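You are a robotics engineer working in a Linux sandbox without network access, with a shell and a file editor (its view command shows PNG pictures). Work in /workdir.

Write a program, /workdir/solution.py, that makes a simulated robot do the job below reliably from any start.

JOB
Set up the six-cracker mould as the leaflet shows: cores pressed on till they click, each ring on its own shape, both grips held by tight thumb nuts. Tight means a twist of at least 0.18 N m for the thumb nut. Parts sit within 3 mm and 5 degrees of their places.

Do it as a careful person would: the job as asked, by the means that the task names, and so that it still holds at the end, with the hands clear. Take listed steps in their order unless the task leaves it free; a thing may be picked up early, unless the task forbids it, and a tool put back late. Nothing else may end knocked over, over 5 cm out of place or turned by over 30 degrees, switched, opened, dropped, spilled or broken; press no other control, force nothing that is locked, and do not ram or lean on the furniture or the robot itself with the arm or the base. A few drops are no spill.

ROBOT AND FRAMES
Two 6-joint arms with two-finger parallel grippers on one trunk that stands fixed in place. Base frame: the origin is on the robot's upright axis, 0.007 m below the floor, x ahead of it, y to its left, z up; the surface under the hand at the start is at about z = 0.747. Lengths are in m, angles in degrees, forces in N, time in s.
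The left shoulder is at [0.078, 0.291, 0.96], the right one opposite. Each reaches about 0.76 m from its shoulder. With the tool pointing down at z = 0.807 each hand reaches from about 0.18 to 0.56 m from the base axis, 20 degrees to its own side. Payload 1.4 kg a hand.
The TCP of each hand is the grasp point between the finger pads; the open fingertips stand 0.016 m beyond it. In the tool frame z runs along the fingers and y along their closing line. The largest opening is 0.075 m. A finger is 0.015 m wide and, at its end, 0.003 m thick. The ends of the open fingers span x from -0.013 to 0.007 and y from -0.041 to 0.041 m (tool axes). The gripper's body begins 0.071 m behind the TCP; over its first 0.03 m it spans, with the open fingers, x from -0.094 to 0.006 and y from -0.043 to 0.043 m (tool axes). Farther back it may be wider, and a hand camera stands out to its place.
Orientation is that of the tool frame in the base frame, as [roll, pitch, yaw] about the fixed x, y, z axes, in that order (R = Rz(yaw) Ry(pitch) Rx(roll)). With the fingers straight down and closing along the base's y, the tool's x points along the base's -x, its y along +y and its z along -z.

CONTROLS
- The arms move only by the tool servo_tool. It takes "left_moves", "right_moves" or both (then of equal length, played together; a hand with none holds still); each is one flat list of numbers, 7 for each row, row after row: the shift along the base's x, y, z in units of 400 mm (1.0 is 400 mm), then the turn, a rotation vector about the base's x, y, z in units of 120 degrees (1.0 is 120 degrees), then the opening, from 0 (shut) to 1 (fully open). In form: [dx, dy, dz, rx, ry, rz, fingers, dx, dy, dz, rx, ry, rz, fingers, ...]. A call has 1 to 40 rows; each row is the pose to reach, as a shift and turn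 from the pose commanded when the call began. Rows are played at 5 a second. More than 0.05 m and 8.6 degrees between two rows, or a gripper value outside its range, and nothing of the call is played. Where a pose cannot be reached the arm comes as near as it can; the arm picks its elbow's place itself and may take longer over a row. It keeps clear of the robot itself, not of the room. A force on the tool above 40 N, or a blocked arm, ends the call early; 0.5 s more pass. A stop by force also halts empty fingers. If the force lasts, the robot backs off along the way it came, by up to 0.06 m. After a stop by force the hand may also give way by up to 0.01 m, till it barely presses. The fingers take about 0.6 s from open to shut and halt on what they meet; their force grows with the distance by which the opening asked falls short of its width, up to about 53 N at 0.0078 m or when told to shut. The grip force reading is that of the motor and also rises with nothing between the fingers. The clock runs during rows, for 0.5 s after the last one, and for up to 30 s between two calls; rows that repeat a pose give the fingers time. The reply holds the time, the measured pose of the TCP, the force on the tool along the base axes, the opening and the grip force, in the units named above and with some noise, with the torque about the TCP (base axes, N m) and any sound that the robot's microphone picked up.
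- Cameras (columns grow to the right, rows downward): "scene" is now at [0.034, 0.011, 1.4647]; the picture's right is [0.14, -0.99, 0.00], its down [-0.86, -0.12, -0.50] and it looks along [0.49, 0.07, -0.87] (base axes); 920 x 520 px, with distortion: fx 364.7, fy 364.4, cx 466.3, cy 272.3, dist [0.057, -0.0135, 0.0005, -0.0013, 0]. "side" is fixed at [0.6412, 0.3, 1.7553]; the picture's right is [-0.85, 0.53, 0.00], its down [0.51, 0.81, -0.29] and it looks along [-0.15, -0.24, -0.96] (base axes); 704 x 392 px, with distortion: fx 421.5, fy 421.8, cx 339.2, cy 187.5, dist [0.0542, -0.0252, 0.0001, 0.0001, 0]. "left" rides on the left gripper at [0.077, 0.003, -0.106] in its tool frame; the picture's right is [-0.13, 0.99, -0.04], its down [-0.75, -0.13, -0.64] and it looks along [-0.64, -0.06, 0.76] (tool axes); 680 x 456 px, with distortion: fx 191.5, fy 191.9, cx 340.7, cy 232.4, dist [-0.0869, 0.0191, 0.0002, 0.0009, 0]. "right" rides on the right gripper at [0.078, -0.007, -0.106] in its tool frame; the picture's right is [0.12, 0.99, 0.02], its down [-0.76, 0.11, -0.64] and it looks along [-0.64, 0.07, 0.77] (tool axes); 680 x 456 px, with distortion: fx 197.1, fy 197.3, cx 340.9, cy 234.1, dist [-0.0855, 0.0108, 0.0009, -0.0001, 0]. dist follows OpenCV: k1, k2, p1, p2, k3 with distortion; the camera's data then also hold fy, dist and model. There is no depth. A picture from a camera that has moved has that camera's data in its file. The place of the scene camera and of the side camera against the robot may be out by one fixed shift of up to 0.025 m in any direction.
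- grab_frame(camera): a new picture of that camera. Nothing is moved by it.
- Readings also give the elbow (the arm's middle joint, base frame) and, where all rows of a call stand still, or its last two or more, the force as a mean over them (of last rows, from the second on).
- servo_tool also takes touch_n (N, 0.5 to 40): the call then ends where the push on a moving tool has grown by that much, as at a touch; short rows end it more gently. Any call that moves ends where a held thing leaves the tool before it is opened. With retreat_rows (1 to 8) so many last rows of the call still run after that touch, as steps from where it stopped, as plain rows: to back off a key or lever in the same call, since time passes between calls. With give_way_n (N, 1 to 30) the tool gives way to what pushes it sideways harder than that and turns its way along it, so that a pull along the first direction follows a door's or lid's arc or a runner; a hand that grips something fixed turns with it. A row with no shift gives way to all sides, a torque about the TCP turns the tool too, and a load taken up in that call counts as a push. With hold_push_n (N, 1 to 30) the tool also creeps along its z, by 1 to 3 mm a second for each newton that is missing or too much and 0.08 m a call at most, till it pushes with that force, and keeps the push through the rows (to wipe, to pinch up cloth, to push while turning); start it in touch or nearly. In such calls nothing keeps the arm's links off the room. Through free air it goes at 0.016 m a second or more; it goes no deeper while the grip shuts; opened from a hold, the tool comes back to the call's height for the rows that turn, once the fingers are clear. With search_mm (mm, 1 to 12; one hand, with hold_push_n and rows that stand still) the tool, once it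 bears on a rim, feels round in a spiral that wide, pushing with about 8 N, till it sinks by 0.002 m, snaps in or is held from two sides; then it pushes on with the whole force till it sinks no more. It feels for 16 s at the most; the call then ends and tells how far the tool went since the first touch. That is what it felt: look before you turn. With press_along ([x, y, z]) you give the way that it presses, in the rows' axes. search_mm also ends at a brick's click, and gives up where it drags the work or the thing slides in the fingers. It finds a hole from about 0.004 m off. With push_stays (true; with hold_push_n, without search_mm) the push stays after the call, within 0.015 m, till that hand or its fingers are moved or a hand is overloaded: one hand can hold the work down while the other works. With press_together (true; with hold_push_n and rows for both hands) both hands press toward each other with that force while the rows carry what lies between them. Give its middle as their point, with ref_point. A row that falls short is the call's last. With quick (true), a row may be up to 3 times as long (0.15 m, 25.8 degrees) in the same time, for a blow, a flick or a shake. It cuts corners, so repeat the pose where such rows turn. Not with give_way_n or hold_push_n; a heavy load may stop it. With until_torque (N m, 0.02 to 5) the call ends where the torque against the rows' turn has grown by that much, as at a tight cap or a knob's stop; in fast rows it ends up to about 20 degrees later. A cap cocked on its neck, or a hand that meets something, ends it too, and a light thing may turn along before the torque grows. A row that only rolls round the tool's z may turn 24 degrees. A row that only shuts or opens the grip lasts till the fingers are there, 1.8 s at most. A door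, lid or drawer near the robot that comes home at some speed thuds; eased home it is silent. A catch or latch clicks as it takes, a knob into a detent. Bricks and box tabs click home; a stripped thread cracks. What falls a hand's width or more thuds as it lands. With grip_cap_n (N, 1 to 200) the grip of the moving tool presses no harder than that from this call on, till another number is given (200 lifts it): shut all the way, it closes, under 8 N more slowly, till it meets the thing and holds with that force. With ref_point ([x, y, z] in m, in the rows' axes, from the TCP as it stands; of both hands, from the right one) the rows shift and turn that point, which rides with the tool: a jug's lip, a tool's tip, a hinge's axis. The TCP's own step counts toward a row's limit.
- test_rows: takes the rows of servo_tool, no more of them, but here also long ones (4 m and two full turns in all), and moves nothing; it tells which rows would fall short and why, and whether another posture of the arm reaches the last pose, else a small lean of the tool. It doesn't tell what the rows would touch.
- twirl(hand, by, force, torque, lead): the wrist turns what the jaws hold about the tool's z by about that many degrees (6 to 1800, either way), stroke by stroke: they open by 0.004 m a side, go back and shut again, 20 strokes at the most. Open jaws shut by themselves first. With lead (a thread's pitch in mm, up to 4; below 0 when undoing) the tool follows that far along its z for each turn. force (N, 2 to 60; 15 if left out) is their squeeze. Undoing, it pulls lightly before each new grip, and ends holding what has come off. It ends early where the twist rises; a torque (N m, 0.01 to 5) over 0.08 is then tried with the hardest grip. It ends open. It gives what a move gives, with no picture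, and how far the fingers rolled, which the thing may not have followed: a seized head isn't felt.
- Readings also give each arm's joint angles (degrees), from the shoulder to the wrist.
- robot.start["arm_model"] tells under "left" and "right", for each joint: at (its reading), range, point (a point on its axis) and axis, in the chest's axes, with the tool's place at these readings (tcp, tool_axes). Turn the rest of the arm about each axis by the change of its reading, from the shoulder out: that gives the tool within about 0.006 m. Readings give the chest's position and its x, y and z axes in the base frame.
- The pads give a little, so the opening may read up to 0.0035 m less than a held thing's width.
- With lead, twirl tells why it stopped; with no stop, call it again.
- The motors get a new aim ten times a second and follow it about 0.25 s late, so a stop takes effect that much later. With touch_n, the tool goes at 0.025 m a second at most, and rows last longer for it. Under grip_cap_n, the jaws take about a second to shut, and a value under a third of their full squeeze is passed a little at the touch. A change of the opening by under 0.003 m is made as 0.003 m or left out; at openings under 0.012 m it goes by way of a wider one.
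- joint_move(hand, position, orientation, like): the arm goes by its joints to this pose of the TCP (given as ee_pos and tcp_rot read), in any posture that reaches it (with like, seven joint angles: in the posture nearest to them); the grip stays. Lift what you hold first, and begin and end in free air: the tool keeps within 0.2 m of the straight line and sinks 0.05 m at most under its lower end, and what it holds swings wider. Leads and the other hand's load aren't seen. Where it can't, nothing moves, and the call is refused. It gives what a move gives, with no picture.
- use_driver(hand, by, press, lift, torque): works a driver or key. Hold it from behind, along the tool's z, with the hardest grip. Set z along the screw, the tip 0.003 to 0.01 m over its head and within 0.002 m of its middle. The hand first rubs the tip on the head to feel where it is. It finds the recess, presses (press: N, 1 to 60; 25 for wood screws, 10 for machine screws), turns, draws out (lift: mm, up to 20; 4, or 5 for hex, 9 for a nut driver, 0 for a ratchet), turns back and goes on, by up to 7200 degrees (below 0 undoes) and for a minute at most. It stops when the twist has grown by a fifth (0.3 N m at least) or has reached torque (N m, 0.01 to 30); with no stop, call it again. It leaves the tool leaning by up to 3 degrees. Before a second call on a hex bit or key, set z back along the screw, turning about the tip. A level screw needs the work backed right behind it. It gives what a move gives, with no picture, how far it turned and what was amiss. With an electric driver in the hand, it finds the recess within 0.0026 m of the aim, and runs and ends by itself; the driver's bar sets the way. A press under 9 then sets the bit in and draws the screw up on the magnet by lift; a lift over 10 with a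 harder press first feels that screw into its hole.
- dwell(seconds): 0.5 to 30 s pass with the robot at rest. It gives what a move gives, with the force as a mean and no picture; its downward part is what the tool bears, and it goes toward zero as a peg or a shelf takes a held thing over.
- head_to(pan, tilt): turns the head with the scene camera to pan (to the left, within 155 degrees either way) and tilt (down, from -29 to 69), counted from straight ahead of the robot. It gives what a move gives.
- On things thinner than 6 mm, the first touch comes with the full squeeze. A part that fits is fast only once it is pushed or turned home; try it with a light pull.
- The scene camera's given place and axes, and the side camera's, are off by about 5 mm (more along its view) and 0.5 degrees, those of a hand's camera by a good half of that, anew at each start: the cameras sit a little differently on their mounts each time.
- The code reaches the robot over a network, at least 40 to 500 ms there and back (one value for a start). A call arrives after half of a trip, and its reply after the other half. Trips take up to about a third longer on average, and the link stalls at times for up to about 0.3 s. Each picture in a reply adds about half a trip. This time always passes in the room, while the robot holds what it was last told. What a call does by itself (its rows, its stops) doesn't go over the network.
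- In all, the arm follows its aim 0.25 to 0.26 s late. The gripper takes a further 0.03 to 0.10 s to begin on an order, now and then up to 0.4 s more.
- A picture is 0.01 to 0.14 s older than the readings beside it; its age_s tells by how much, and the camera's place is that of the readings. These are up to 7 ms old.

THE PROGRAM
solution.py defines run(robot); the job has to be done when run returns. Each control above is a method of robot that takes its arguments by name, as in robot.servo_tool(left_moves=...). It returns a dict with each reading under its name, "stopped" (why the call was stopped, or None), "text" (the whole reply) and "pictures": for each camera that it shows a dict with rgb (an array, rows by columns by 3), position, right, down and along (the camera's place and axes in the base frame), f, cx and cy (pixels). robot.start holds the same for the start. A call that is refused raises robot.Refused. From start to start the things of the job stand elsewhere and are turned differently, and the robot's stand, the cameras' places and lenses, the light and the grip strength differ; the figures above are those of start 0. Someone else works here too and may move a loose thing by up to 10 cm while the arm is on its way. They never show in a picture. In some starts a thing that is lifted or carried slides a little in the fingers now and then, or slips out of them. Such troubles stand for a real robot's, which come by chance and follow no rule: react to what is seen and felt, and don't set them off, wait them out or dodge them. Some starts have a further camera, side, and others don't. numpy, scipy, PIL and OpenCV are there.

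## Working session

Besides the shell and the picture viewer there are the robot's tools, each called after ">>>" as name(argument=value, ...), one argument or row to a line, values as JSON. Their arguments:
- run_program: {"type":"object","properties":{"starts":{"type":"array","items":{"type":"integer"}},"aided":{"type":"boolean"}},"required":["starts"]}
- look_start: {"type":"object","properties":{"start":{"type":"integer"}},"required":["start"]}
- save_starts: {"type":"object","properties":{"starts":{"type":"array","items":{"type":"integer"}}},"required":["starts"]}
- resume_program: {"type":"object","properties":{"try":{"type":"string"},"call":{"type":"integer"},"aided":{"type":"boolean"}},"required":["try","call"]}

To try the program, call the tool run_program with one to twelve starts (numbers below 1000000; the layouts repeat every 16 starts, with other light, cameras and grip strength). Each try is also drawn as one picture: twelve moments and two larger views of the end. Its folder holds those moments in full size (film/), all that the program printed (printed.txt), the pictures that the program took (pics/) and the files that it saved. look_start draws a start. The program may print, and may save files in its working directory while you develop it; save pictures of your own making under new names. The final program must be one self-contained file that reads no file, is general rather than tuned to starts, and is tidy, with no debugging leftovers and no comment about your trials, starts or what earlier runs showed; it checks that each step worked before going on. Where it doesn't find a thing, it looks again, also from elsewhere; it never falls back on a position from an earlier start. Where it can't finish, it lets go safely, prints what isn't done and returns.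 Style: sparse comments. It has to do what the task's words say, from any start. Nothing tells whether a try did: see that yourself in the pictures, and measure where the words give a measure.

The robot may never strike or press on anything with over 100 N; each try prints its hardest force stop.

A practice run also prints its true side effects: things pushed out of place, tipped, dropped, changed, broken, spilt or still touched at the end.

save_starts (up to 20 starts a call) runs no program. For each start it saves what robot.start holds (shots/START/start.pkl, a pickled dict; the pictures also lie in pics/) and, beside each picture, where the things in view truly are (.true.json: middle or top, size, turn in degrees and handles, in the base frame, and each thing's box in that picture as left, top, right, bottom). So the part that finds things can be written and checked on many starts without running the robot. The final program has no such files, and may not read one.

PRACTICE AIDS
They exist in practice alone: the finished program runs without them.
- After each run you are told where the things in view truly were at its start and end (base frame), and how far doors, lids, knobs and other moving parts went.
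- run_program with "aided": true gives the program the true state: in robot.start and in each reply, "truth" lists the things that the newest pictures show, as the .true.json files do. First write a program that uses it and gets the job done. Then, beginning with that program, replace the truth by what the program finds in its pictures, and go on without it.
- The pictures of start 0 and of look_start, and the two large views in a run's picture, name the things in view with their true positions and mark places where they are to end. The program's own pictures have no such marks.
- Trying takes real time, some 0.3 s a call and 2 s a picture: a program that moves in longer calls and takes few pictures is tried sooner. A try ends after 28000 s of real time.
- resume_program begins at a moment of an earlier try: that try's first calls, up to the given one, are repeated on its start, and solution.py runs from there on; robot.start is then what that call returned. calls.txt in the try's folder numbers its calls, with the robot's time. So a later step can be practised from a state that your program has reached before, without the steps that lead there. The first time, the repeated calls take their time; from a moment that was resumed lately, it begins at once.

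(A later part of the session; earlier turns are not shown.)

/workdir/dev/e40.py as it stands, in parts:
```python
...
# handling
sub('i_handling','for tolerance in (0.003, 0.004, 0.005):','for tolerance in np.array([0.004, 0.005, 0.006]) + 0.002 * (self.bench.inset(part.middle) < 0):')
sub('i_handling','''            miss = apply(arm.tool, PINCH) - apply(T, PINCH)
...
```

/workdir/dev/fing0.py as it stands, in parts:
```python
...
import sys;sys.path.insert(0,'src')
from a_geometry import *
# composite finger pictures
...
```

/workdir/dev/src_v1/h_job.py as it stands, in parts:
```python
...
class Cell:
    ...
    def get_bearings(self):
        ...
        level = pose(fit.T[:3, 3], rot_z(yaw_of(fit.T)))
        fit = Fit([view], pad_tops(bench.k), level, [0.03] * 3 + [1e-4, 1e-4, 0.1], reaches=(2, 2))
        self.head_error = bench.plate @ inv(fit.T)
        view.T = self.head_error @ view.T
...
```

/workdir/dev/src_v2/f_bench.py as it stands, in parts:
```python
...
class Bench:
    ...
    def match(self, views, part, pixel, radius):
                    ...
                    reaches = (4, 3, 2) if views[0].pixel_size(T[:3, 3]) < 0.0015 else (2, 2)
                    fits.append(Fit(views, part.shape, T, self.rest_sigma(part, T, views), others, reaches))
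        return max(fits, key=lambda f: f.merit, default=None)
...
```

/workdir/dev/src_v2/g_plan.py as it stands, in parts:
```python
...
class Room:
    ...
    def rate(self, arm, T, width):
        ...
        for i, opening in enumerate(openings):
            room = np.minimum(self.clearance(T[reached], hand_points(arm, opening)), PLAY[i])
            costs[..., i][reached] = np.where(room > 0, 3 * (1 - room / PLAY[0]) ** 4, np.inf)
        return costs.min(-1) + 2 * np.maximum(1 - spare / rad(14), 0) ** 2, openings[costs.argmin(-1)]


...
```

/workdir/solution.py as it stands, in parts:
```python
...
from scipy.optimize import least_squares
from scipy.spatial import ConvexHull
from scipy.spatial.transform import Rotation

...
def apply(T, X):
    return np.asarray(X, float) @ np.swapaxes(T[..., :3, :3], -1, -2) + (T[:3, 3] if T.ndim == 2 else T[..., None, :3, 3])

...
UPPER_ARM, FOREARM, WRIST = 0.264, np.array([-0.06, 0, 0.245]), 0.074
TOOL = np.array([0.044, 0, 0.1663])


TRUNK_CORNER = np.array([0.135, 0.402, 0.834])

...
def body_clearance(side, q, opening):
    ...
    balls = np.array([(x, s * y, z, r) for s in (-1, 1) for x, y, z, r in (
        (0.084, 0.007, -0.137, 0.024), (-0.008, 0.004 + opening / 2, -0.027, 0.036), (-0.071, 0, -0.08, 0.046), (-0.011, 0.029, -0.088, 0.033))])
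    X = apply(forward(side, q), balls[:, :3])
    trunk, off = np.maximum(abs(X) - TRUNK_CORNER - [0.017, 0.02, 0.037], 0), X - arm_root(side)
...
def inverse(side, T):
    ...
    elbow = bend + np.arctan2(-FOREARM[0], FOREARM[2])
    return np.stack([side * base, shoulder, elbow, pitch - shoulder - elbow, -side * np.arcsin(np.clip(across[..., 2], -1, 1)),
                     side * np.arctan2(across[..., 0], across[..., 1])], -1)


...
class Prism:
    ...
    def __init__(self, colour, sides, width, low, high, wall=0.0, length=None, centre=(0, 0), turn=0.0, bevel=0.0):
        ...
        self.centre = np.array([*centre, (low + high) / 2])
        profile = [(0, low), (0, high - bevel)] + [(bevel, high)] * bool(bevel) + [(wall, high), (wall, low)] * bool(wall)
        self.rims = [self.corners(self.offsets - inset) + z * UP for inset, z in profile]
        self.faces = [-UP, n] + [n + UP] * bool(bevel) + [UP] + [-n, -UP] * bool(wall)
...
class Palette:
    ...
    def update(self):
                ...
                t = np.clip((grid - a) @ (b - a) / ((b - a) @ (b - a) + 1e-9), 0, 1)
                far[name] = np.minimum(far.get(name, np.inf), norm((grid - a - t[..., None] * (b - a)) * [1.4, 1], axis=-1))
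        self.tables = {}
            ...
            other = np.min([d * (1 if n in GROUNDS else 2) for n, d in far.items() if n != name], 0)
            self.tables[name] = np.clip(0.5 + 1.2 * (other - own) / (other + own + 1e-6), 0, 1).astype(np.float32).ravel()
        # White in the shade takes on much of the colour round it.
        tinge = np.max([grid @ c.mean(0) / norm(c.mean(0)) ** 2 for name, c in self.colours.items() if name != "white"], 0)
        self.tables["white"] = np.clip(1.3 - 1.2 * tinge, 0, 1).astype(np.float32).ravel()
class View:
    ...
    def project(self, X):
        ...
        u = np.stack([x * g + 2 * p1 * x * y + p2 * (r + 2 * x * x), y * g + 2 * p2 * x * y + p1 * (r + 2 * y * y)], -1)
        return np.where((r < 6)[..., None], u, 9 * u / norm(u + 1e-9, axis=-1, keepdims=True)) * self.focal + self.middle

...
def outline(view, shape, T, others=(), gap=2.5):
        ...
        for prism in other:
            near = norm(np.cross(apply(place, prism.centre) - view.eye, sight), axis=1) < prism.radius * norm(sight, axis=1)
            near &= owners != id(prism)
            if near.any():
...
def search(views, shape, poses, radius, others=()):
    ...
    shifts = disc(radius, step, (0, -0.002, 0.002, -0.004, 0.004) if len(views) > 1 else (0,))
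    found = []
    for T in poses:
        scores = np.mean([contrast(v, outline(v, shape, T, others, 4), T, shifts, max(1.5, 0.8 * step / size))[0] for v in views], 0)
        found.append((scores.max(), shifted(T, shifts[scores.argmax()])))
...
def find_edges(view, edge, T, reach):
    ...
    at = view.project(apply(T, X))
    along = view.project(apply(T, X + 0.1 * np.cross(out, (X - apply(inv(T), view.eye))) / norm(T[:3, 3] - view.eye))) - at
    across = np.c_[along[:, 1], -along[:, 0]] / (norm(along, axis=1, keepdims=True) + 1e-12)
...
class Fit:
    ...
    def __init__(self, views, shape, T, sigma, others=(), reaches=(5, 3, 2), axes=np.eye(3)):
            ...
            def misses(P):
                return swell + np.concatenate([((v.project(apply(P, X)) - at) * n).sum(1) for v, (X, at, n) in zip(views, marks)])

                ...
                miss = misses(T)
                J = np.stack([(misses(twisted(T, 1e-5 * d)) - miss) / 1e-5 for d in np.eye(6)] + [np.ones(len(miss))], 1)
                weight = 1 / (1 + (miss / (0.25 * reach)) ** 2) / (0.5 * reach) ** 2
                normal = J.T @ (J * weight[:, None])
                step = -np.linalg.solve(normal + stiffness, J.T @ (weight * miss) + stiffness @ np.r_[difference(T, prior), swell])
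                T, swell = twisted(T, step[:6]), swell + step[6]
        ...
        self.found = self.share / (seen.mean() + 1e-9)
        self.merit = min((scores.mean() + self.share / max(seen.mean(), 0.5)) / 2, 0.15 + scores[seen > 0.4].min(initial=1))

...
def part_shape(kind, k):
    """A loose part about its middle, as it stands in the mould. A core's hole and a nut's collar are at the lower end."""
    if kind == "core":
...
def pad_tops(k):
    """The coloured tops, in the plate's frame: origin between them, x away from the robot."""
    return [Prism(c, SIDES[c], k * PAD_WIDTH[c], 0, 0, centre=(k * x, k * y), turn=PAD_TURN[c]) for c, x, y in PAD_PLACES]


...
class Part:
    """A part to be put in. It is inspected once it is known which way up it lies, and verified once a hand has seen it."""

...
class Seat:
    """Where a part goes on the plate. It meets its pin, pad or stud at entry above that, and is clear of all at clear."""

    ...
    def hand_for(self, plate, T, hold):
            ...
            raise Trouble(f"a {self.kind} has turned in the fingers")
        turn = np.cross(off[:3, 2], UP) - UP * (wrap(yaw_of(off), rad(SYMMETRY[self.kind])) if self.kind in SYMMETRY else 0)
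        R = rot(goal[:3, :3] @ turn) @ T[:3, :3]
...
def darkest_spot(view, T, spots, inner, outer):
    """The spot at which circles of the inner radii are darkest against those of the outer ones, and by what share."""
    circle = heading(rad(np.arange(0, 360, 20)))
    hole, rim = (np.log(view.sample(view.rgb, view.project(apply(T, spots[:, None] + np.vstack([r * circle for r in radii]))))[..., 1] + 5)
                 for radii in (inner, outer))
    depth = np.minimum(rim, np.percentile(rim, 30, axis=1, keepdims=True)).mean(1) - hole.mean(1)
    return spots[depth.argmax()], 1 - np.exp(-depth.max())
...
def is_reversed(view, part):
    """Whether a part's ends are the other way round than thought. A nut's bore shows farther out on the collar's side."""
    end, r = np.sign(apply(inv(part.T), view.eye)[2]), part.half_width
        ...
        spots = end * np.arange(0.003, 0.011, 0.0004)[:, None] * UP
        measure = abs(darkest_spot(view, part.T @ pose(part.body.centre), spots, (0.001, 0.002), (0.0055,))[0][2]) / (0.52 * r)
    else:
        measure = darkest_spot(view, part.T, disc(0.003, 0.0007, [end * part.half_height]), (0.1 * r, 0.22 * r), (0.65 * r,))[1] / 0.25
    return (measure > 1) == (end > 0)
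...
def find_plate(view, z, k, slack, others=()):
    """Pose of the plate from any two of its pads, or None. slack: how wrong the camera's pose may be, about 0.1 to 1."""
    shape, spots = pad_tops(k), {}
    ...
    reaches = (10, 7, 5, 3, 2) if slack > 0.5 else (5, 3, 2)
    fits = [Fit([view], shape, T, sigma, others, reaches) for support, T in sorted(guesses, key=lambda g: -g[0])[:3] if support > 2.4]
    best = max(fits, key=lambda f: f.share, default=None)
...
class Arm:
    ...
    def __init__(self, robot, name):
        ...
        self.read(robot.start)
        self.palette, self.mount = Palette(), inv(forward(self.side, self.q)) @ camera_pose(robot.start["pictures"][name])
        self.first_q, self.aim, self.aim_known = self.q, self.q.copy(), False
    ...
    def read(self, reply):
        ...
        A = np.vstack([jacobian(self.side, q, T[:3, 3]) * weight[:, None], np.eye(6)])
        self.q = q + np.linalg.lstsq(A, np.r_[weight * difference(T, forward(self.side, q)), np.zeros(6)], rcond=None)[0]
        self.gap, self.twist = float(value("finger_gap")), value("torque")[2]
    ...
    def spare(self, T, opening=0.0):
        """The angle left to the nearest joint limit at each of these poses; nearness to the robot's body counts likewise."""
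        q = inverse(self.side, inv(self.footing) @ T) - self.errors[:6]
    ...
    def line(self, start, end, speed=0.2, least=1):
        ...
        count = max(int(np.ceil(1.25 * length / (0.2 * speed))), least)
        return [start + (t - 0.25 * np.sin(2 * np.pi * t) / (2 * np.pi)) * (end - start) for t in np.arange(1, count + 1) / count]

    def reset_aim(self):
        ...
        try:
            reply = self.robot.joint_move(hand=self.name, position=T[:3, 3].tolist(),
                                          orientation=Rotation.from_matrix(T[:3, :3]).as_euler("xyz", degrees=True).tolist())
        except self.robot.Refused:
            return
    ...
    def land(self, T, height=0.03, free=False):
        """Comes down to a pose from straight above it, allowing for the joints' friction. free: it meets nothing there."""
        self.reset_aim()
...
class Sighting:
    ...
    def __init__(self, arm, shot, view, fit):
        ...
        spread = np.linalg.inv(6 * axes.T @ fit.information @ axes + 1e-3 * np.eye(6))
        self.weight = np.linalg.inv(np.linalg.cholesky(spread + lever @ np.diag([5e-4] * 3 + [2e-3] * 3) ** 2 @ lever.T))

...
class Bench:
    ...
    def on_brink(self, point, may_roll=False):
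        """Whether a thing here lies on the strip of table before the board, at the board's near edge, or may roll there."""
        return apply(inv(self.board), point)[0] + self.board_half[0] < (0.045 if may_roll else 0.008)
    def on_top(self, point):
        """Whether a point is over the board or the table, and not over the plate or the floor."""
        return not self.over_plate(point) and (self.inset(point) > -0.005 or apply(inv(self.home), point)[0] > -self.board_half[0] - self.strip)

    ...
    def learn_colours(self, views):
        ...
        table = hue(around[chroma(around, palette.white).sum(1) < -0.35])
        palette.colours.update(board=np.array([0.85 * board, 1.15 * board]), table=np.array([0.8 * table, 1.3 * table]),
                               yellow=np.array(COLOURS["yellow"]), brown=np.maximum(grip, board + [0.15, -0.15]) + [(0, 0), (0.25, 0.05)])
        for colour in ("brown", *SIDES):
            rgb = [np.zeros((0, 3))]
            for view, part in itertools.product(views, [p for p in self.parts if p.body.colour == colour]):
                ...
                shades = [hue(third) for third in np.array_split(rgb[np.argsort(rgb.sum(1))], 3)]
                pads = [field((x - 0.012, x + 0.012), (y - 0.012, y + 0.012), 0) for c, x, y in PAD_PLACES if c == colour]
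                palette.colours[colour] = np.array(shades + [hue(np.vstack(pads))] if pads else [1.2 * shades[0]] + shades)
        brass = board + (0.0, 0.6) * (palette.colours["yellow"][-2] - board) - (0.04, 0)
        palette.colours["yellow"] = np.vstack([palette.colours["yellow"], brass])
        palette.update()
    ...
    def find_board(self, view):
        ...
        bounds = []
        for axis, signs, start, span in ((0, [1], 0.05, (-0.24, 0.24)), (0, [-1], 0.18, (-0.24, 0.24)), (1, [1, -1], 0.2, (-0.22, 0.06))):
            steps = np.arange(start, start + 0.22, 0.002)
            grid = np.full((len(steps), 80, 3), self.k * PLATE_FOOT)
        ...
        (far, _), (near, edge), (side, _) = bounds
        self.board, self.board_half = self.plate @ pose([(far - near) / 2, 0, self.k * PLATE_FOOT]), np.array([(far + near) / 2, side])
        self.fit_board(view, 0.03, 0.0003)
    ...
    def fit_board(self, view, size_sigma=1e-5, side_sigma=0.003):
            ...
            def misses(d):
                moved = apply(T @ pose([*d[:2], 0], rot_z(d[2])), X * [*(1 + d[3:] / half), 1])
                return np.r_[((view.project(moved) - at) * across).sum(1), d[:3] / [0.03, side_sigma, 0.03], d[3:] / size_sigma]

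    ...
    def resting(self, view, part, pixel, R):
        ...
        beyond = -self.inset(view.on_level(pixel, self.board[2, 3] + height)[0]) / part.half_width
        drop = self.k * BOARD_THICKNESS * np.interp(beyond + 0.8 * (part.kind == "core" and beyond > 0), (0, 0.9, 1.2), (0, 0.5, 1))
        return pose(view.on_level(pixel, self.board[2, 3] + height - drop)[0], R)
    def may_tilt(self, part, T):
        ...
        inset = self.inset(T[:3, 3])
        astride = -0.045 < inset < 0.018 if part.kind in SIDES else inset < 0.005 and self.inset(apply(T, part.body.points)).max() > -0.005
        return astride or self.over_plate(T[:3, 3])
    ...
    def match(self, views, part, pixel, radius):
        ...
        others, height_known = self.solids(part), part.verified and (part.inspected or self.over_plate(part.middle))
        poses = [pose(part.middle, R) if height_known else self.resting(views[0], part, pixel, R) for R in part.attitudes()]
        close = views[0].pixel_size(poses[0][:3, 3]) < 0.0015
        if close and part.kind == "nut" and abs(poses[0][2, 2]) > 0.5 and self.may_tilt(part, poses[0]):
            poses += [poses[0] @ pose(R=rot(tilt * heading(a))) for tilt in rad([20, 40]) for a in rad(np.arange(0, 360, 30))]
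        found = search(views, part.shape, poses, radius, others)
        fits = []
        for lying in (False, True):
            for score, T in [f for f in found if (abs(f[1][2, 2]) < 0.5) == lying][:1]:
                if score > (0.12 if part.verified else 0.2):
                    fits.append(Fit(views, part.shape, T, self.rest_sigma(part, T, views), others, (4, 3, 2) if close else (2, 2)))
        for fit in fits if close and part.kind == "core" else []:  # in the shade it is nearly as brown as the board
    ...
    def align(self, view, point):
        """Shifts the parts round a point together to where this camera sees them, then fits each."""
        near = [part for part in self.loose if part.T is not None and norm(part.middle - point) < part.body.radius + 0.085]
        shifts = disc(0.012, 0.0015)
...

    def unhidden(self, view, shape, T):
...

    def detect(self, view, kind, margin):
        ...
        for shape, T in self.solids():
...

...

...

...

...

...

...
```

```bash
cd /workdir && cat > dev/e50.py <<'EOF'
from ed import *
f='a_geometry'
sub(f,'from scipy.spatial import ConvexHull\n','')
sub(f,'''TOOL = np.array([0.044, 0, 0.1663])


TRUNK''','''TOOL = np.array([0.044, 0, 0.1663])
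TRUNK''')
sub(f,'''    return np.asarray(X, float) @ np.swapaxes(T[..., :3, :3], -1, -2) + (T[:3, 3] if T.ndim == 2 else T[..., None, :3, 3])''',
'''    origin = T[:3, 3] if T.ndim == 2 else T[..., None, :3, 3]
    return np.asarray(X, float) @ np.swapaxes(T[..., :3, :3], -1, -2) + origin''')
sub(f,'''        (0.084, 0.007, -0.137, 0.024), (-0.008, 0.004 + opening / 2, -0.027, 0.036), (-0.071, 0, -0.08, 0.046), (-0.011''',
'''        (0.084, 0.007, -0.137, 0.024), (-0.008, 0.004 + opening / 2, -0.027, 0.036),
        (-0.071, 0, -0.08, 0.046), (-0.011''')
sub(f,'''pitch - shoulder - elbow, -side * np.arcsin(np.clip(across[..., 2], -1, 1)),
''','''pitch - shoulder - elbow,
                     -side * np.arcsin(np.clip(across[..., 2], -1, 1)),
''')

f='b_vision'
sub(f,''' * bool(bevel) + [(wall, high), (wall, low)] * bool(wall)''',''' * bool(bevel)
        profile += [(wall, high), (wall, low)] * bool(wall)''')
sub(f,'''                far[name] = np.minimum(far.get(name, np.inf), norm((grid - a - t[..., None] * (b - a)) * [1.4, 1], axis=-1))''',
'''                off = (grid - a - t[..., None] * (b - a)) * [1.4, 1]
                far[name] = np.minimum(far.get(name, np.inf), norm(off, axis=-1))''')
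sub(f,'''            self.tables[name] = np.clip(0.5 + 1.2 * (other - own) / (other + own + 1e-6), 0, 1).astype(np.float32).ravel()''',
'''            likeness = 0.5 + 1.2 * (other - own) / (other + own + 1e-6)
            self.tables[name] = np.clip(likeness, 0, 1).astype(np.float32).ravel()''')
sub(f,'''        tinge = np.max([grid @ c.mean(0) / norm(c.mean(0)) ** 2 for name, c in self.colours.items() if name != "white"], 0)''',
'''        hues = [shades.mean(0) for name, shades in self.colours.items() if name != "white"]
        tinge = np.max([grid @ hue / norm(hue) ** 2 for hue in hues], 0)''')
sub(f,'''        return np.where((r < 6)[..., None], u, 9 * u / norm(u + 1e-9, axis=-1, keepdims=True)) * self.focal + self.middle''',
'''        far_out = 9 * u / norm(u + 1e-9, axis=-1, keepdims=True)
        return np.where((r < 6)[..., None], u, far_out) * self.focal + self.middle''')
sub(f,'''            near = norm(np.cross(apply(place, prism.centre) - view.eye, sight), axis=1) < prism.radius * norm(sight, axis=1)
            near &= owners != id(prism)''',
'''            aside = norm(np.cross(apply(place, prism.centre) - view.eye, sight), axis=1)
            near = (aside < prism.radius * norm(sight, axis=1)) & (owners != id(prism))''')
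sub(f,'''    found = []
    for T in poses:
        scores = np.mean([contrast(v, outline(v, shape, T, others, 4), T, shifts, max(1.5, 0.8 * step / size))[0] for v in views], 0)''',
'''    found, depth = [], max(1.5, 0.8 * step / size)
    for T in poses:
        scores = np.mean([contrast(v, outline(v, shape, T, others, 4), T, shifts, depth)[0] for v in views], 0)''')
sub(f,'''    along = view.project(apply(T, X + 0.1 * np.cross(out, (X - apply(inv(T), view.eye))) / norm(T[:3, 3] - view.eye))) - at''',
'''    tangent = 0.1 * np.cross(out, X - apply(inv(T), view.eye)) / norm(T[:3, 3] - view.eye)
    along = view.project(apply(T, X + tangent)) - at''')
sub(f,'''                return swell + np.concatenate([((v.project(apply(P, X)) - at) * n).sum(1) for v, (X, at, n) in zip(views, marks)])''',
'''                return swell + np.concatenate([((view.project(apply(P, X)) - at) * across).sum(1)
                                               for view, (X, at, across) in zip(views, marks)])''')
sub(f,'''                J = np.stack([(misses(twisted(T, 1e-5 * d)) - miss) / 1e-5 for d in np.eye(6)] + [np.ones(len(miss))], 1)''',
'''                slopes = [(misses(twisted(T, 1e-5 * d)) - miss) / 1e-5 for d in np.eye(6)]
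                J = np.stack(slopes + [np.ones(len(miss))], 1)''')
sub(f,'''                step = -np.linalg.solve(normal + stiffness, J.T @ (weight * miss) + stiffness @ np.r_[difference(T, prior), swell])''',
'''                gradient = J.T @ (weight * miss) + stiffness @ np.r_[difference(T, prior), swell]
                step = -np.linalg.solve(normal + stiffness, gradient)''')
sub(f,'''        self.merit = min((scores.mean() + self.share / max(seen.mean(), 0.5)) / 2, 0.15 + scores[seen > 0.4].min(initial=1))''',
'''        worst = scores[seen > 0.4].min(initial=1)
        self.merit = min((scores.mean() + self.share / max(seen.mean(), 0.5)) / 2, 0.15 + worst)''')

f='c_parts'
sub(f,'''"""A loose part about its middle, as it stands in the mould. A core's hole and a nut's collar are at the lower end."""''',
'''"""A loose part about its middle, as it stands in the mould: a core's hole and a nut's collar face down."""''')
sub(f,'''turn=PAD_TURN[c]) for c, x, y in PAD_PLACES]''','''turn=PAD_TURN[c])
            for c, x, y in PAD_PLACES]''')
sub(f,'''"""A part to be put in. It is inspected once it is known which way up it lies, and verified once a hand has seen it."""''',
'''"""A part to be put in: inspected once it is known which way up it lies, verified once a hand has seen it."""''')
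sub(f,'''"""Where a part goes on the plate. It meets its pin, pad or stud at entry above that, and is clear of all at clear."""''',
'''"""Where a part goes on the plate. At entry above that it meets its pin, pad or stud; at clear it passes all."""''')
sub(f,'''        turn = np.cross(off[:3, 2], UP) - UP * (wrap(yaw_of(off), rad(SYMMETRY[self.kind])) if self.kind in SYMMETRY else 0)''',
'''        yaw = wrap(yaw_of(off), rad(SYMMETRY[self.kind])) if self.kind in SYMMETRY else 0
        turn = np.cross(off[:3, 2], UP) - UP * yaw''')
sub(f,'''    circle = heading(rad(np.arange(0, 360, 20)))
    hole, rim = (np.log(view.sample(view.rgb, view.project(apply(T, spots[:, None] + np.vstack([r * circle for r in radii]))))[..., 1] + 5)
                 for radii in (inner, outer))
''','''    def light(radii):
        circles = np.vstack([r * heading(rad(np.arange(0, 360, 20))) for r in radii])
        return np.log(view.sample(view.rgb, view.project(apply(T, spots[:, None] + circles)))[..., 1] + 5)

    hole, rim = light(inner), light(outer)
''')
sub(f,'''"""Whether a part's ends are the other way round than thought. A nut's bore shows farther out on the collar's side."""''',
'''"""Whether a part's ends are the other way round than thought. A nut's bore shows farther out at its collar."""''')
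sub(f,'''        measure = abs(darkest_spot(view, part.T @ pose(part.body.centre), spots, (0.001, 0.002), (0.0055,))[0][2]) / (0.52 * r)''',
'''        mouth = darkest_spot(view, part.T @ pose(part.body.centre), spots, (0.001, 0.002), (0.0055,))[0]
        measure = abs(mouth[2]) / (0.52 * r)''')
sub(f,'''        measure = darkest_spot(view, part.T, disc(0.003, 0.0007, [end * part.half_height]), (0.1''',
'''        spots = disc(0.003, 0.0007, [end * part.half_height])
        measure = darkest_spot(view, part.T, spots, (0.1''')
sub(f,'''or None. slack: how wrong the camera's pose may be, about 0.1 to 1."""''','''or None. slack: how wrong the camera's pose may be, up to 1."""''')
sub(f,'''    fits = [Fit([view], shape, T, sigma, others, reaches) for support, T in sorted(guesses, key=lambda g: -g[0])[:3] if support > 2.4]''',
'''    guesses.sort(key=lambda guess: -guess[0])
    fits = [Fit([view], shape, T, sigma, others, reaches) for support, T in guesses[:3] if support > 2.4]''')

f='d_arm'
sub(f,'''        self.palette, self.mount = Palette(), inv(forward(self.side, self.q)) @ camera_pose(robot.start["pictures"][name])''',
'''        self.palette = Palette()
        self.mount = inv(forward(self.side, self.q)) @ camera_pose(robot.start["pictures"][name])''')
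sub(f,'''        self.q = q + np.linalg.lstsq(A, np.r_[weight * difference(T, forward(self.side, q)), np.zeros(6)], rcond=None)[0]''',
'''        b = np.r_[weight * difference(T, forward(self.side, q)), np.zeros(6)]
        self.q = q + np.linalg.lstsq(A, b, rcond=None)[0]''')
sub(f,'''"""The angle left to the nearest joint limit at each of these poses; nearness to the robot's body counts likewise."""''',
'''"""The angle left to the nearest joint limit at each of these poses; nearness to the trunk counts alike."""''')
sub(f,'''        return [start + (t - 0.25 * np.sin(2 * np.pi * t) / (2 * np.pi)) * (end - start) for t in np.arange(1, count + 1) / count]''',
'''        shares = np.arange(1, count + 1) / count
        return [start + (t - 0.25 * np.sin(2 * np.pi * t) / (2 * np.pi)) * (end - start) for t in shares]''')
sub(f,'''        try:
            reply = self.robot.joint_move(hand=self.name, position=T[:3, 3].tolist(),
                                          orientation=Rotation.from_matrix(T[:3, :3]).as_euler("xyz", degrees=True).tolist())''',
'''        angles = Rotation.from_matrix(T[:3, :3]).as_euler("xyz", degrees=True)
        try:
            reply = self.robot.joint_move(hand=self.name, position=T[:3, 3].tolist(), orientation=angles.tolist())''')
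sub(f,'''"""Comes down to a pose from straight above it, allowing for the joints' friction. free: it meets nothing there."""''',
'''"""Comes straight down to a pose, allowing for the joints' friction. free: it meets nothing there."""''')

f='e_calib'
sub(f,'''        self.weight = np.linalg.inv(np.linalg.cholesky(spread + lever @ np.diag([5e-4] * 3 + [2e-3] * 3) ** 2 @ lever.T))''',
'''        spread += lever @ np.diag([5e-4] * 3 + [2e-3] * 3) ** 2 @ lever.T
        self.weight = np.linalg.inv(np.linalg.cholesky(spread))''')

f='f_bench'
sub(f,'''"""Whether a thing here lies on the strip of table before the board, at the board's near edge, or may roll there."""''',
'''"""Whether a thing here lies on the strip of table before the board, at its near edge, or may roll there."""''')
sub(f,'''        return not self.over_plate(point) and (self.inset(point) > -0.005 or apply(inv(self.home), point)[0] > -self.board_half[0] - self.strip)''',
'''        over_table = apply(inv(self.home), point)[0] > -self.board_half[0] - self.strip
        return not self.over_plate(point) and (self.inset(point) > -0.005 or over_table)''')
sub(f,'''        palette.colours.update(board=np.array([0.85 * board, 1.15 * board]), table=np.array([0.8 * table, 1.3 * table]),
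                               yellow=np.array(COLOURS["yellow"]), brown=''','''        palette.colours.update(board=np.array([0.85 * board, 1.15 * board]),
                               table=np.array([0.8 * table, 1.3 * table]),
                               yellow=np.array(COLOURS["yellow"]),
                               brown=''')
sub(f,'''(y - 0.012, y + 0.012), 0) for c, x, y in PAD_PLACES if c == colour]
                palette.colours[colour] = np.array(shades + [hue(np.vstack(pads))] if pads else [1.2 * shades[0]] + shades)''',
'''(y - 0.012, y + 0.012), 0)
                        for c, x, y in PAD_PLACES if c == colour]
                shades = shades + [hue(np.vstack(pads))] if pads else [1.2 * shades[0]] + shades
                palette.colours[colour] = np.array(shades)''')
sub(f,'''(0, [-1], 0.18, (-0.24, 0.24)), (1, [1, -1]''','''(0, [-1], 0.18, (-0.24, 0.24)),
                                         (1, [1, -1]''')
sub(f,'''        self.board, self.board_half = self.plate @ pose([(far - near) / 2, 0, self.k * PLATE_FOOT]), np.array([(far + near) / 2, side])''',
'''        self.board = self.plate @ pose([(far - near) / 2, 0, self.k * PLATE_FOOT])
        self.board_half = np.array([(far + near) / 2, side])''')
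sub(f,'''                return np.r_[((view.project(moved) - at) * across).sum(1), d[:3] / [0.03, side_sigma, 0.03], d[3:] / size_sigma]''',
'''                edges = ((view.project(moved) - at) * across).sum(1)
                return np.r_[edges, d[:3] / [0.03, side_sigma, 0.03], d[3:] / size_sigma]''')
sub(f,'''        drop = self.k * BOARD_THICKNESS * np.interp(beyond + 0.8 * (part.kind == "core" and beyond > 0), (0, 0.9, 1.2), (0, 0.5, 1))''',
'''        beyond += 0.8 * (part.kind == "core" and beyond > 0)
        drop = self.k * BOARD_THICKNESS * np.interp(beyond, (0, 0.9, 1.2), (0, 0.5, 1))''')
sub(f,'''        astride = -0.045 < inset < 0.018 if part.kind in SIDES else inset < 0.005 and self.inset(apply(T, part.body.points)).max() > -0.005''',
'''        if part.kind in SIDES:
            astride = -0.045 < inset < 0.018
        else:
            astride = inset < 0.005 and self.inset(apply(T, part.body.points)).max() > -0.005''')
sub(f,'''self.resting(views[0], part, pixel, R) for R in part.attitudes()]''','''self.resting(views[0], part, pixel, R)
                 for R in part.attitudes()]''')
sub(f,'''pose(R=rot(tilt * heading(a))) for tilt in''','''pose(R=rot(tilt * heading(a)))
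                      for tilt in''')
sub(f,'''        fits = []
        for lying in (False, True):''','''        fits, reaches = [], (4, 3, 2) if close else (2, 2)
        for lying in (False, True):''')
sub(f,'''others, (4, 3, 2) if close else (2, 2)))''','''others, reaches))''')
sub(f,'''        near = [part for part in self.loose if part.T is not None and norm''','''        near = [part for part in self.loose if norm''')
sub(f,'''(view.blind == 0) & (view.likeness(part.body.colour) > (0.7 if kind == "core" else 0.5))''',
'''(view.blind == 0)
        free &= view.likeness(part.body.colour) > (0.7 if kind == "core" else 0.5)''')
sub(f,'''                fit = self.match([view], part, pixel, min(abs(size * max(width, height) / 2 - part.body.radius) + 0.008, 0.07))
                apart = fit and all(norm(fit.T[:3, 3] - other.T[:3, 3]) > 1.6 * part.half_width for other in fits + self.parts)
                if apart and fit.merit > FAINT and self.on_top(fit.T[:3, 3]) and self.unhidden(view, part.shape, fit.T) > 0.5:''',
'''                radius = min(abs(size * max(width, height) / 2 - part.body.radius) + 0.008, 0.07)
                fit = self.match([view], part, pixel, radius)
                if fit and fit.merit > FAINT and self.plausible(view, part, fit.T, fits + self.parts):''')
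sub(f,'''    def unhidden(self, view, shape, T):
        return len(outline(view, shape, T, self.solids())[0]) / len(outline(view, shape, T)[0])
''','''    def plausible(self, view, part, T, others):
        """Whether a part could lie here, apart from the others, and would then mostly show."""
        point = T[:3, 3]
        if not self.on_top(point) or any(norm(point - other.T[:3, 3]) <= 1.6 * part.half_width for other in others):
            return False
        return 2 * len(outline(view, part.shape, T, self.solids())[0]) > len(outline(view, part.shape, T)[0])
''')
sub(f,'''        """What speaks against a part being here: a hand has not found it, or it would be off the board, and far from the robot at that."""
        return self.vain_looks(point) + int(self.inset(point) < 0) + 2 * int(self.inset(point) < -0.01 and not self.on_brink(point))''',
'''        """What speaks against a part being here: a hand has not found it, or it would be off the board, or far off."""
        inset = self.inset(point)
        return self.vain_looks(point) + int(inset < 0) + 2 * int(inset < -0.01 and not self.on_brink(point))''')
sub(f,'''key=lambda pair: norm(pair[0].middle - pair[1].middle)):''','''key=lambda p: norm(p[0].middle - p[1].middle)):''')
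sub(f,'''        for old in sorted(before, key=lambda p: -min([1] + [norm(p.middle - new.middle) for new in found if new.kind == p.kind])):''',
'''        before.sort(key=lambda p: -min([1] + [norm(p.middle - new.middle) for new in found if new.kind == p.kind]))
        for old in before:''')
sub(f,'''"""What is not bare table counts as low where it lies beside the board, and as tall where it is large and behind it."""''',
'''"""What is not bare table counts as low beside the board, and as tall where it is large and behind it."""''')

f='g_plan'
sub(f,'''        rear, outer = -np.interp(back, (0, 0.057, 0.066, 0.071), (0.004, 0.057, 0.073, 0.095)), opening / 2''',
'''        rear = -np.interp(back, (0, 0.057, 0.066, 0.071), (0.004, 0.057, 0.073, 0.095))
        outer = opening / 2''')
sub(f,'''0.013 - back) for back in''','''0.013 - back)
                 for back in''')
sub(f,'''"""The cost of each hand pose round something of this width, infinite where it won't do, and the opening to use."""''',
'''"""The cost of each hand pose round something of this width, infinite where it won't do, and its opening."""''')
sub(f,'''            room, spare = np.minimum(self.clearance(T[reached], hand_points(arm, opening)), PLAY[i]), arm.spare(T[reached], opening)
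            cost = 3 * (1 - room / PLAY[0]) ** 4 + 5 * np.maximum(1 - room / 0.003, 0) + 2 * np.maximum(1 - spare / rad(14), 0) ** 2''',
'''            room = np.minimum(self.clearance(T[reached], hand_points(arm, opening)), PLAY[i])
            spare = arm.spare(T[reached], opening)
            cost = 3 * (1 - room / PLAY[0]) ** 4 + 5 * np.maximum(1 - room / 0.003, 0)
            cost += 2 * np.maximum(1 - spare / rad(14), 0) ** 2''')
sub(f,'''    return 1.5 * max((lean - rad(29 if part.kind == "nut" else 35)) / rad(7), 0) ** 2 + 4''',
'''    steepest = rad(29 if part.kind == "nut" else 35)
    return 1.5 * max((lean - steepest) / rad(7), 0) ** 2 + 4''')
sub(f,'''    steepest = rad(29 if part.kind == "nut" else 35)
    return 1.5 * max((lean - steepest)''','''    easy = rad(29 if part.kind == "nut" else 35)
    return 1.5 * max((lean - easy)''')
sub(f,'''        lost = [norm((X - place)[..., :2], axis=-1) - 0.015 for place in self.bench.phantoms]
        space = np.min([self.room.free(X + 0.003 * UP), self.bench.inset(X), *lost], 0)
        return np.minimum(space, norm(X - self.shunned.middle, axis=-1) - self.shunned.half_width - 0.04) if self.shunned else space''',
'''        limits = [self.room.free(X + 0.003 * UP), self.bench.inset(X)]
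        limits += [norm((X - place)[..., :2], axis=-1) - 0.015 for place in self.bench.phantoms]
        if self.shunned:
            limits.append(norm(X - self.shunned.middle, axis=-1) - self.shunned.half_width - 0.04)
        return np.min(limits, 0)''')
sub(f,'''                move = cheapest(Move(costs[i] + lean_cost(lean) + vagueness(arm, part, lean, places[i]) + norm(places[i, :3, 3] - part.middle),
                                     arm, part, lean, None, places[i], seat) for costs, places, seat in ways)
                if move.cost < np.inf:
                    yield move''','''                moves = []
                for costs, places, seat in ways:
                    cost = costs[i] + lean_cost(lean) + vagueness(arm, part, lean, places[i])
                    cost += norm(places[i, :3, 3] - part.middle)
                    moves.append(Move(cost, arm, part, lean, None, places[i], seat))
                if cheapest(moves).cost < np.inf:
                    yield cheapest(moves)''')
sub(f,'''        height = max(tip_drop(lean) + 0.0012, self.part.half_width) if lying else self.part.half_height + self.part.pinch[2]''',
'''        part = self.part
        height = max(tip_drop(lean) + 0.0012, part.half_width) if lying else part.half_height + part.pinch[2]''')
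sub(f,'''        return (costs.min(), self.spot_poses(lean, lying).reshape(-1, 4, 4)[costs.argmin()]) if costs.size else (np.inf, None)''',
'''        if not costs.size:
            return np.inf, None
        return costs.min(), self.spot_poses(lean, lying).reshape(-1, 4, 4)[costs.argmin()]''')
sub(f,'''            return cheapest(move for arm in self.hands for move in (*self''','''            return cheapest(move for arm in self.hands
                            for move in (*self''')
sub(f,'''                    more, place = self.best_spot(arm, lean, False, later) if self.part.upright else self.best_spot(arm, lean - swing, True)''',
'''                    more, place = (self.best_spot(arm, lean, False, later) if self.part.upright
                                   else self.best_spot(arm, lean - swing, True))''')
sub(f,'''        cost, place = self.best_spot(arm, np.clip(wrap(lean + np.pi / 2, np.pi) if lying else lean, rad(-35), rad(50)), lying)''',
'''        lean = np.clip(wrap(lean + np.pi / 2, np.pi) if lying else lean, rad(-35), rad(50))
        cost, place = self.best_spot(arm, lean, lying)''')
sub(f,'''abs(lean - rad(15)) + 0.2 * self.part.failures * self.whim.random()''','''abs(lean - rad(15))
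                    worth += 0.2 * self.part.failures * self.whim.random()''')
between(f,'''    def rakings(self, grip):''','''    def uprightings(''','''    def rakings(self, grip):
        """Ways to draw a ring nearer with a grip, held by one end, that slopes into it. Their place is a path."""
        ring, source = self.part, Planner(self.bench, self.hands, grip)
        inside = np.r_[ring.middle[:2], self.bench.level(ring.points).max() + 2 * ring.half_height - 0.012]
        for arm, lean in itertools.product(self.hands, LEANS[-4:]):
            (cost,), (pick,) = source.best_by_lean(arm, grip.T, lean)
            if cost == np.inf:
                continue
            end = grip.middle + grip.body.offsets[0] * heading(azimuth_of(pick)) - grip.half_height * UP
            for turn, slope, short in itertools.product((-20, -10, 0, 10, 20), (7, 11, 15), (0, 0.007, 0.014)):
                azimuth = arm.bearing(ring.middle) + rad(turn)
                way = -np.arange(0, 0.07, 0.003)[:, None] * heading(azimuth)
                clear = np.logical_and.accumulate(self.room.free(ring.middle + way, 0.003) > ring.body.radius)
                way = way[:max(clear.sum(), 9)]
                T = hand_pose(np.zeros(3), azimuth, lean - rad(slope))
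                path = shifted(T, inside - short * heading(azimuth) - apply(T @ inv(pick), end) + way)
                more = source.rate(arm, path).max() + 200 * short - slope / 4 - len(way) / 8
                yield Move(cost + more, arm, grip, lean, pick, path)

''')
sub(f,'''                yield Move(cost + stand(lean)[0] + (rest / 14) ** 2, arm, self.part, rad(leans[i]), picks[i, flipped], stand(lean)[1])''',
'''                more, place = stand(lean)
                yield Move(cost + more + (rest / 14) ** 2, arm, self.part, rad(leans[i]), picks[i, flipped], place)''')
sub(f,'''                    off = norm(apply(pick, PINCH) - self.part.middle)
                    yield Move(cost + more + lean_cost(lean) / 4 + 150 * off, arm, self.part, lean, pick, place, None, by_ends)''',
'''                    total = cost + more + lean_cost(lean) / 4 + 150 * norm(apply(pick, PINCH) - self.part.middle)
                    yield Move(total, arm, self.part, lean, pick, place, None, by_ends)''')

f='h_cell'
between(f,'''    (0.50, 0, 0.15, 0, 35, 0)''','''WORK_HEIGHT =''','''    (0.50, 0, 0.15, 0, 35, 0), (0.58, 0, 0.12, 0, 45, 0), (0.50, 18, 0.11, -50, 30, 20),
    (0.44, 12, 0.10, -30, 15, 0), (0.38, 25, 0.10, -45, 5, 0), (0.36, 0, 0.17, 0, 35, 0),
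    (0.42, -12, 0.10, 30, 15, 0), (0.50, -14, 0.11, 45, 30, -20), (0.53, 0, 0.09, 0, 20, 25),
    (0.44, 0, 0.08, 0, 0, 0), (0.38, -10, 0.08, 75, -5, 0), (0.52, 5, 0.08, -10, 15, -25)]
''')
sub(f,'''WORK_HEIGHT = 0.775
''','''WORK_HEIGHT = 0.775  # rough height of the pads, until the cameras have measured it
''')
between(f,'''            room, points = Room(self.bench, arm.held)''','''        way = ways[np.argmin''','''            opening = max(arm.gap, arm.opening)
            room, points = Room(self.bench, arm.held), hand_points(arm, opening)
            if arm.held:
                load = apply(arm.hold, np.vstack([arm.held.bulk * [share, share, 1] for share in (0.2, 0.6, 1)]))
                points = np.vstack([points, np.pad(load, ((0, 0), (0, 2)))])
            qs = np.array([np.linspace(*way, 30) for way in ways])
            poses = arm.footing @ forward(arm.side, qs + arm.joint_error(goal, 0))
            clearance = room.clearance(poses, points + [0, 0, 0, 0.018, 0.012])
            blocked = (clearance < 0).sum(1) + (body_clearance(arm.side, qs, opening) < 0.004).sum(1)
''')
sub(f,'''            place = (arm.root + min(reach, arm.distance(self.centre) - 0.02) * heading(bearing)) * [1, 1, 0]
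            T = hand_pose(place + (WORK_HEIGHT + height) * UP, bearing''','''            place = arm.root + min(reach, arm.distance(self.centre) - 0.02) * heading(bearing)
            place[2] = WORK_HEIGHT + height
            T = hand_pose(place, bearing''')
sub(f,'''                    sightings.append(Sighting(arm, shot, view, Fit([view], pad_tops(1), fit.T, [1] * 6, reaches=(2, 2))))
''','''                    unbound = Fit([view], pad_tops(1), fit.T, [1] * 6, reaches=(2, 2))
                    sightings.append(Sighting(arm, shot, view, unbound))
''')
sub(f,'''        error = bench.plate @ inv(Fit([view], pad_tops(bench.k), level, [0.03] * 3 + [1e-4, 1e-4, 0.1], reaches=(2, 2)).T)''',
'''        fit = Fit([view], pad_tops(bench.k), level, [0.03] * 3 + [1e-4, 1e-4, 0.1], reaches=(2, 2))
        error = bench.plate @ inv(fit.T)''')
sub(f,'''np.cos(azimuth - arm.bearing(point)) + 0.5 * self.setbacks''','''np.cos(azimuth - arm.bearing(point))
        costs += 0.5 * self.setbacks''')
sub(f,'''        views = [self.look_at(arm, part.middle, angle_of(part.T[:, 2]) + np.pi / 2 if part.lying else arm.bearing(part.middle) + np.pi / 4)]''',
'''        side = angle_of(part.T[:, 2]) + np.pi / 2 if part.lying else arm.bearing(part.middle) + np.pi / 4
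        views = [self.look_at(arm, part.middle, side)]''')

f='i_handling'
sub(f,'''        sigma = [level_sigma, 0.0003, height_sigma, 0.005, 0.04, 0.01]
        fit = Fit([view], part.shape, view.tool @ arm.hold, sigma, reaches=(8, 5, 3, 2), axes=rot_z(azimuth_of(view.tool)))''',
'''        sigma, axes = [level_sigma, 0.0003, height_sigma, 0.005, 0.04, 0.01], rot_z(azimuth_of(view.tool))
        fit = Fit([view], part.shape, view.tool @ arm.hold, sigma, reaches=(8, 5, 3, 2), axes=axes)''')
sub(f,'''"""Draws a ring that is out of reach nearer with a grip, and lays that back; tells whether there was a way to."""''',
'''"""Draws a far ring nearer with a grip, and lays that back; tells whether there was a way to."""''')
sub(f,'''        One camera tells poorly how far off a small part is held. One that misses rests at a known height, which tells it.
        So a nut is''','''        One camera tells poorly how far off a small part is held. One that misses rests at a known height, which
        tells it. So a nut is''')
sub(f,'''"""The hand's pose at a nut as a function of its azimuth. The arm's errors change as it turns, so it looks thrice."""''',
'''"""The hand's pose at a nut for any azimuth. The arm's errors change as it turns, so it looks thrice."""''')
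sub(f,'''                seat.done = self.twist_tight(arm, hand_at, start, max(start - rad(70), azimuths[-1]), np.median(idle_twists))''',
'''                end = max(start - rad(70), azimuths[-1])
                seat.done = self.twist_tight(arm, hand_at, start, end, np.median(idle_twists))''')
sub(f,'''"""Both hands lead the plate away from the robot by a distance. They bear down on it so that the board goes along."""''',
'''"""Both hands lead the plate away from the robot by a distance, bearing down so that the board goes along."""''')
sub(f,''' for s in steps] for arm, T in holds.items()}''',''' for s in steps]
                     for arm, T in holds.items()}''')

f='j_job'
sub(f,''' < EASY_REACH[kind] for kind, X in places):''',''' < EASY_REACH[kind]
                   for kind, X in places):''')
sub(f,'''        others = sorted((other for other in self.bench.loose if other is not part), key=lambda other: other.distance(part.middle))
        return any(self.deliver(other, [], part) for other in others if other.distance(part.middle) < part.half_width + 0.04)''',
'''        gaps = {other: other.distance(part.middle) for other in self.bench.loose if other is not part}
        neighbours = [other for other in sorted(gaps, key=gaps.get) if gaps[other] < part.half_width + 0.04]
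        return any(self.deliver(other, [], part) for other in neighbours)''')
sub(f,'''        return part.kind in SIDES and all(arm.distance(part.middle) > 0.6 and arm.spare(grasps(part, part.T, LEANS)).max() < rad(3)
                                          for arm in self.hands)''','''        return part.kind in SIDES and all(
            arm.distance(part.middle) > 0.6 and arm.spare(grasps(part, part.T, LEANS)).max() < rad(3)
            for arm in self.hands)''')
sub(f,'''"""Secures a part that might fall off the table or stay behind out of reach; once there is none, draws the board up."""''',
'''"""Secures a part that might fall off the table or stay behind; once there is none, draws the board up."""''')
sub(f,'''        parts = sorted((part for part in parts if part in ahead or part.failures < 3), key=lambda p: (p.failures, bench.inset(p.middle)))''',
'''        parts = [part for part in parts if part in ahead or part.failures < 3]
        parts.sort(key=lambda part: (part.failures, bench.inset(part.middle)))''')
sub(f,''' < 0.003 and part.failures < 3]
        if not any(self.rake(part) for part in astride if self.beyond_reach(part)):''',''' < 0.003]
        if not any(self.rake(part) for part in astride if part.failures < 3 and self.beyond_reach(part)):''')
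sub(f,'''not bench.on_brink(p.middle, p.lying), p.lying,
                                  self.nearest_hand(p.middle).distance(p.middle)))
        if any(self.deliver(part, [seat for seat in seats if seat.kind == part.kind]) for part in parts) or any(map(self.free, parts)):
            return None''','''not bench.on_brink(p.middle, p.lying),
                                  p.lying, self.nearest_hand(p.middle).distance(p.middle)))
        delivered = any(self.deliver(part, [seat for seat in seats if seat.kind == part.kind]) for part in parts)
        if delivered or any(map(self.free, parts)):
            return None''')
sub(f,'''MOST_SETBACKS, MOST_ROUNDS = 8, 40
''','''MOST_SETBACKS, MOST_ROUNDS = 8, 40
FAILURES = (Trouble, ValueError, IndexError, ZeroDivisionError, cv2.error)  # the latter from a picture that shows nothing
'''.replace('the latter from a picture that shows nothing','an empty picture ends in these'))
sub(f,'''except (Trouble, self.robot.Refused) as trouble''','''except (*FAILURES, self.robot.Refused) as trouble''')
sub(f,'''contextlib.suppress(Trouble, self.robot.Refused)''','''contextlib.suppress(*FAILURES, self.robot.Refused)''')
sub(f,'''except (Trouble, robot.Refused) as trouble''','''except (*FAILURES, robot.Refused) as trouble''')
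EOF
python3 dev/build.py final && cp solution.py dev/final_v12.py && python3 dev/e50.py && python3 dev/build.py final && python3 dev/lint.py && awk 'length>120 {print NR": "$0}' solution.py; grep -ln "unhidden" dev/*.py
```

```text
unused def run
unused name busy 2213
undefined {'trouble'}
2369 lines; longest 120 over 140: 0
dev/e40.py
dev/e50.py
dev/final_v12.py
```

```bash
cd /workdir && cat > dev/rp.py <<'EOF'
# rp.py PROGRAM RUNDIR OUT : plays a logged try's replies to a final-build program and saves its calls
import sys,pickle,runpy,cv2,numpy as np,time
prog,d,out=sys.argv[1:4]
L=[];f=open(d+'/log.pkl','rb')
while True:
    try:L.append(pickle.load(f))
    except EOFError:break
class End(BaseException):pass
class Refused(Exception):pass
def pic(n):
    p=pickle.load(open(f'{d}/kept/{n}.pkl','rb'));p['rgb']=cv2.imdecode(p['rgb'],1);return p
import glob
class R:
    Refused=Refused
    def __init__(s):
        s.i=1;s.calls=[];s.start=dict(L[0][3]);s.start['pictures']={};s.dev=[]
    def __getattr__(s,name):
        def call(**k):
            while s.i<len(L) and L[s.i][1]=='dwell' and L[s.i][0] in saves: s.i+=1
            if s.i>=len(L) or L[s.i][1]!=name: raise End(f'{s.i} {name}')
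            n,_,k0,r=L[s.i];s.i+=1;s.calls.append((n,name,k))
            if 'refused' in r: raise Refused(r['refused'])
            r=dict(r)
            if name=='grab_frame':
                if k!=k0: raise End(f'{n} camera')
                r['pictures']={k['camera']:pic(n)}
            return r
        return call
saves={int(l.split()[1]) for l in open(d+'/notes.txt') if l.startswith('STATE')}
G=runpy.run_path(prog);robot=R()
for name,side in (('left',-1),('right',1)):
    g=[e for e in L if e[1]=='grab_frame' and e[2]['camera']==name]
    from scipy.spatial.transform import Rotation
    def tool(r): return G['pose'](np.array(r[name+'_ee_pos']),Rotation.from_euler('xyz',r[name+'_tcp_rot'],degrees=True).as_matrix())
    if g:
        Ms=[G['inv'](tool(L[e[0]-1][3]))@G['camera_pose'](pic(e[0])) for e in g[:40] if 'left_ee_pos' in L[e[0]-1][3]];M=np.median(Ms,0)
    else: M=np.eye(4)
    C=tool(L[0][3])@M;robot.start['pictures'][name]=dict(position=C[:3,3],right=C[:3,0],down=C[:3,1],along=C[:3,2])
t=time.time()
try:G['run'](robot)
except End as e:print('diverged',e)
print(d,len(robot.calls),'of',len(L),'%.0f s'%(time.time()-t));pickle.dump(robot.calls,open(out,'wb'))
EOF
export OMP_NUM_THREADS=1; (timeout 550 python3 dev/rp.py dev/final_v12.py runs/042_start131 /tmp/ra.pkl & timeout 550 python3 dev/rp.py solution.py runs/042_start131 /tmp/rb.pkl; wait)
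```

```text
diverged 180 joint_move
runs/042_start131 173 of 874 19 s
diverged 180 joint_move
runs/042_start131 173 of 874 20 s
```

```bash
cd /workdir && cat dev/st.py && ls runs/042_start131 | head -20 | tr '\n' ' '; ls runs/042_start128 runs/042_start142 runs/041_start126 | tr '\n' ' '
```

```text
import sys; sys.path.insert(0,'/workdir/dev')
import types
src=open('/workdir/dev/prog.py').read()+'\n'+open('/workdir/dev/hooks.py').read()
exec(compile(src,'prog','exec'),globals())
from common import rundir,pickles,getpic
class Dummy:
    Refused=Exception
def state(run,n):
    job=restore(Dummy(),rundir(run).split("/")[-1]+f"/state_{n}.pkl");refresh(job);return job
KIND=_KIND
def snap(*a,**k): pass
NOTES=[]
def note(*a): NOTES.append(' '.join(map(str,a)))
calls.txt film.png kept log.pkl notes.txt printed.txt snaps solution.py runs/041_start126: calls.txt film.png kept log.pkl notes.txt printed.txt snaps solution.py  runs/042_start128: calls.txt film.png kept log.pkl notes.txt printed.txt snaps solution.py  runs/042_start142: calls.txt film.png kept log.pkl notes.txt printed.txt snaps solution.py 
```

>>> save_starts(
  starts=[131,142,133,143],
)

```text
shots/131: start.pkl, pics/000_scene.true.json, pics/000_right.true.json, pics/000_left.true.json, pics/000_side.true.json
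shots/142: start.pkl, pics/000_scene.true.json, pics/000_right.true.json, pics/000_left.true.json, pics/000_side.true.json
shots/133: start.pkl, pics/000_scene.true.json, pics/000_right.true.json, pics/000_left.true.json, pics/000_side.true.json
shots/143: start.pkl, pics/000_scene.true.json, pics/000_right.true.json, pics/000_left.true.json, pics/000_side.true.json
```

```bash
cd /workdir && python3 - <<'E'
s=open('dev/rp.py').read()
i=s.index("for name,side in");j=s.index("t=time.time()")
s=s[:i]+"robot.start['pictures']=pickle.load(open('/workdir/shots/%s/start.pkl'%d.split('start')[-1],'rb'))['pictures']\n"+s[j:]
open('dev/rp.py','w').write(s)
E
cat > dev/rc.py <<'E'
import pickle,sys,numpy as np
A,B=(pickle.load(open(f,'rb')) for f in sys.argv[1:3]);w=0
for a,b in zip(A,B):
    assert a[1]==b[1] and a[2].keys()==b[2].keys(),a[0]
    for k in a[2]:
        if isinstance(a[2][k],str): assert a[2][k]==b[2][k]
        else:
            if np.shape(a[2][k])!=np.shape(b[2][k]): print('shape',a[0]);sys.exit()
            w=max(w,abs(np.array(a[2][k],float)-b[2][k]).max())
print('calls',len(A),len(B),'largest difference',w)
E
export OMP_NUM_THREADS=1; for s in 131 142 133 143; do (timeout 140 python3 dev/rp.py dev/final_v12.py runs/042_start$s /tmp/ra.pkl & timeout 140 python3 dev/rp.py solution.py runs/042_start$s /tmp/rb.pkl; wait); python3 dev/rc.py /tmp/ra.pkl /tmp/rb.pkl; done
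```

```text
The mould is set up.
runs/042_start131 850 of 874 46 s
The mould is set up.
runs/042_start131 850 of 874 47 s
calls 850 850 largest difference 0
Trying again: stopped in row 5 (right hand): the held thing left the tool; the commanded pose is now the measured one
The mould is set up.
runs/042_start142 905 of 930 57 s
Trying again: stopped in row 5 (right hand): the held thing left the tool; the commanded pose is now the measured one
The mould is set up.
runs/042_start142 905 of 930 58 s
calls 905 905 largest difference 1.942890293094024e-15
Trying again: the fingers did not close on the plate
Trying again: the near right green ring does not go on
The mould is set up.
runs/042_start133 1007 of 1033 50 s
Trying again: the fingers did not close on the plate
Trying again: the near right green ring does not go on
The mould is set up.
runs/042_start133 1007 of 1033 50 s
calls 1007 1007 largest difference 0
The mould is set up.
runs/042_start143 878 of 902 58 s
The mould is set up.
runs/042_start143 878 of 902 59 s
calls 878 878 largest difference 0
```

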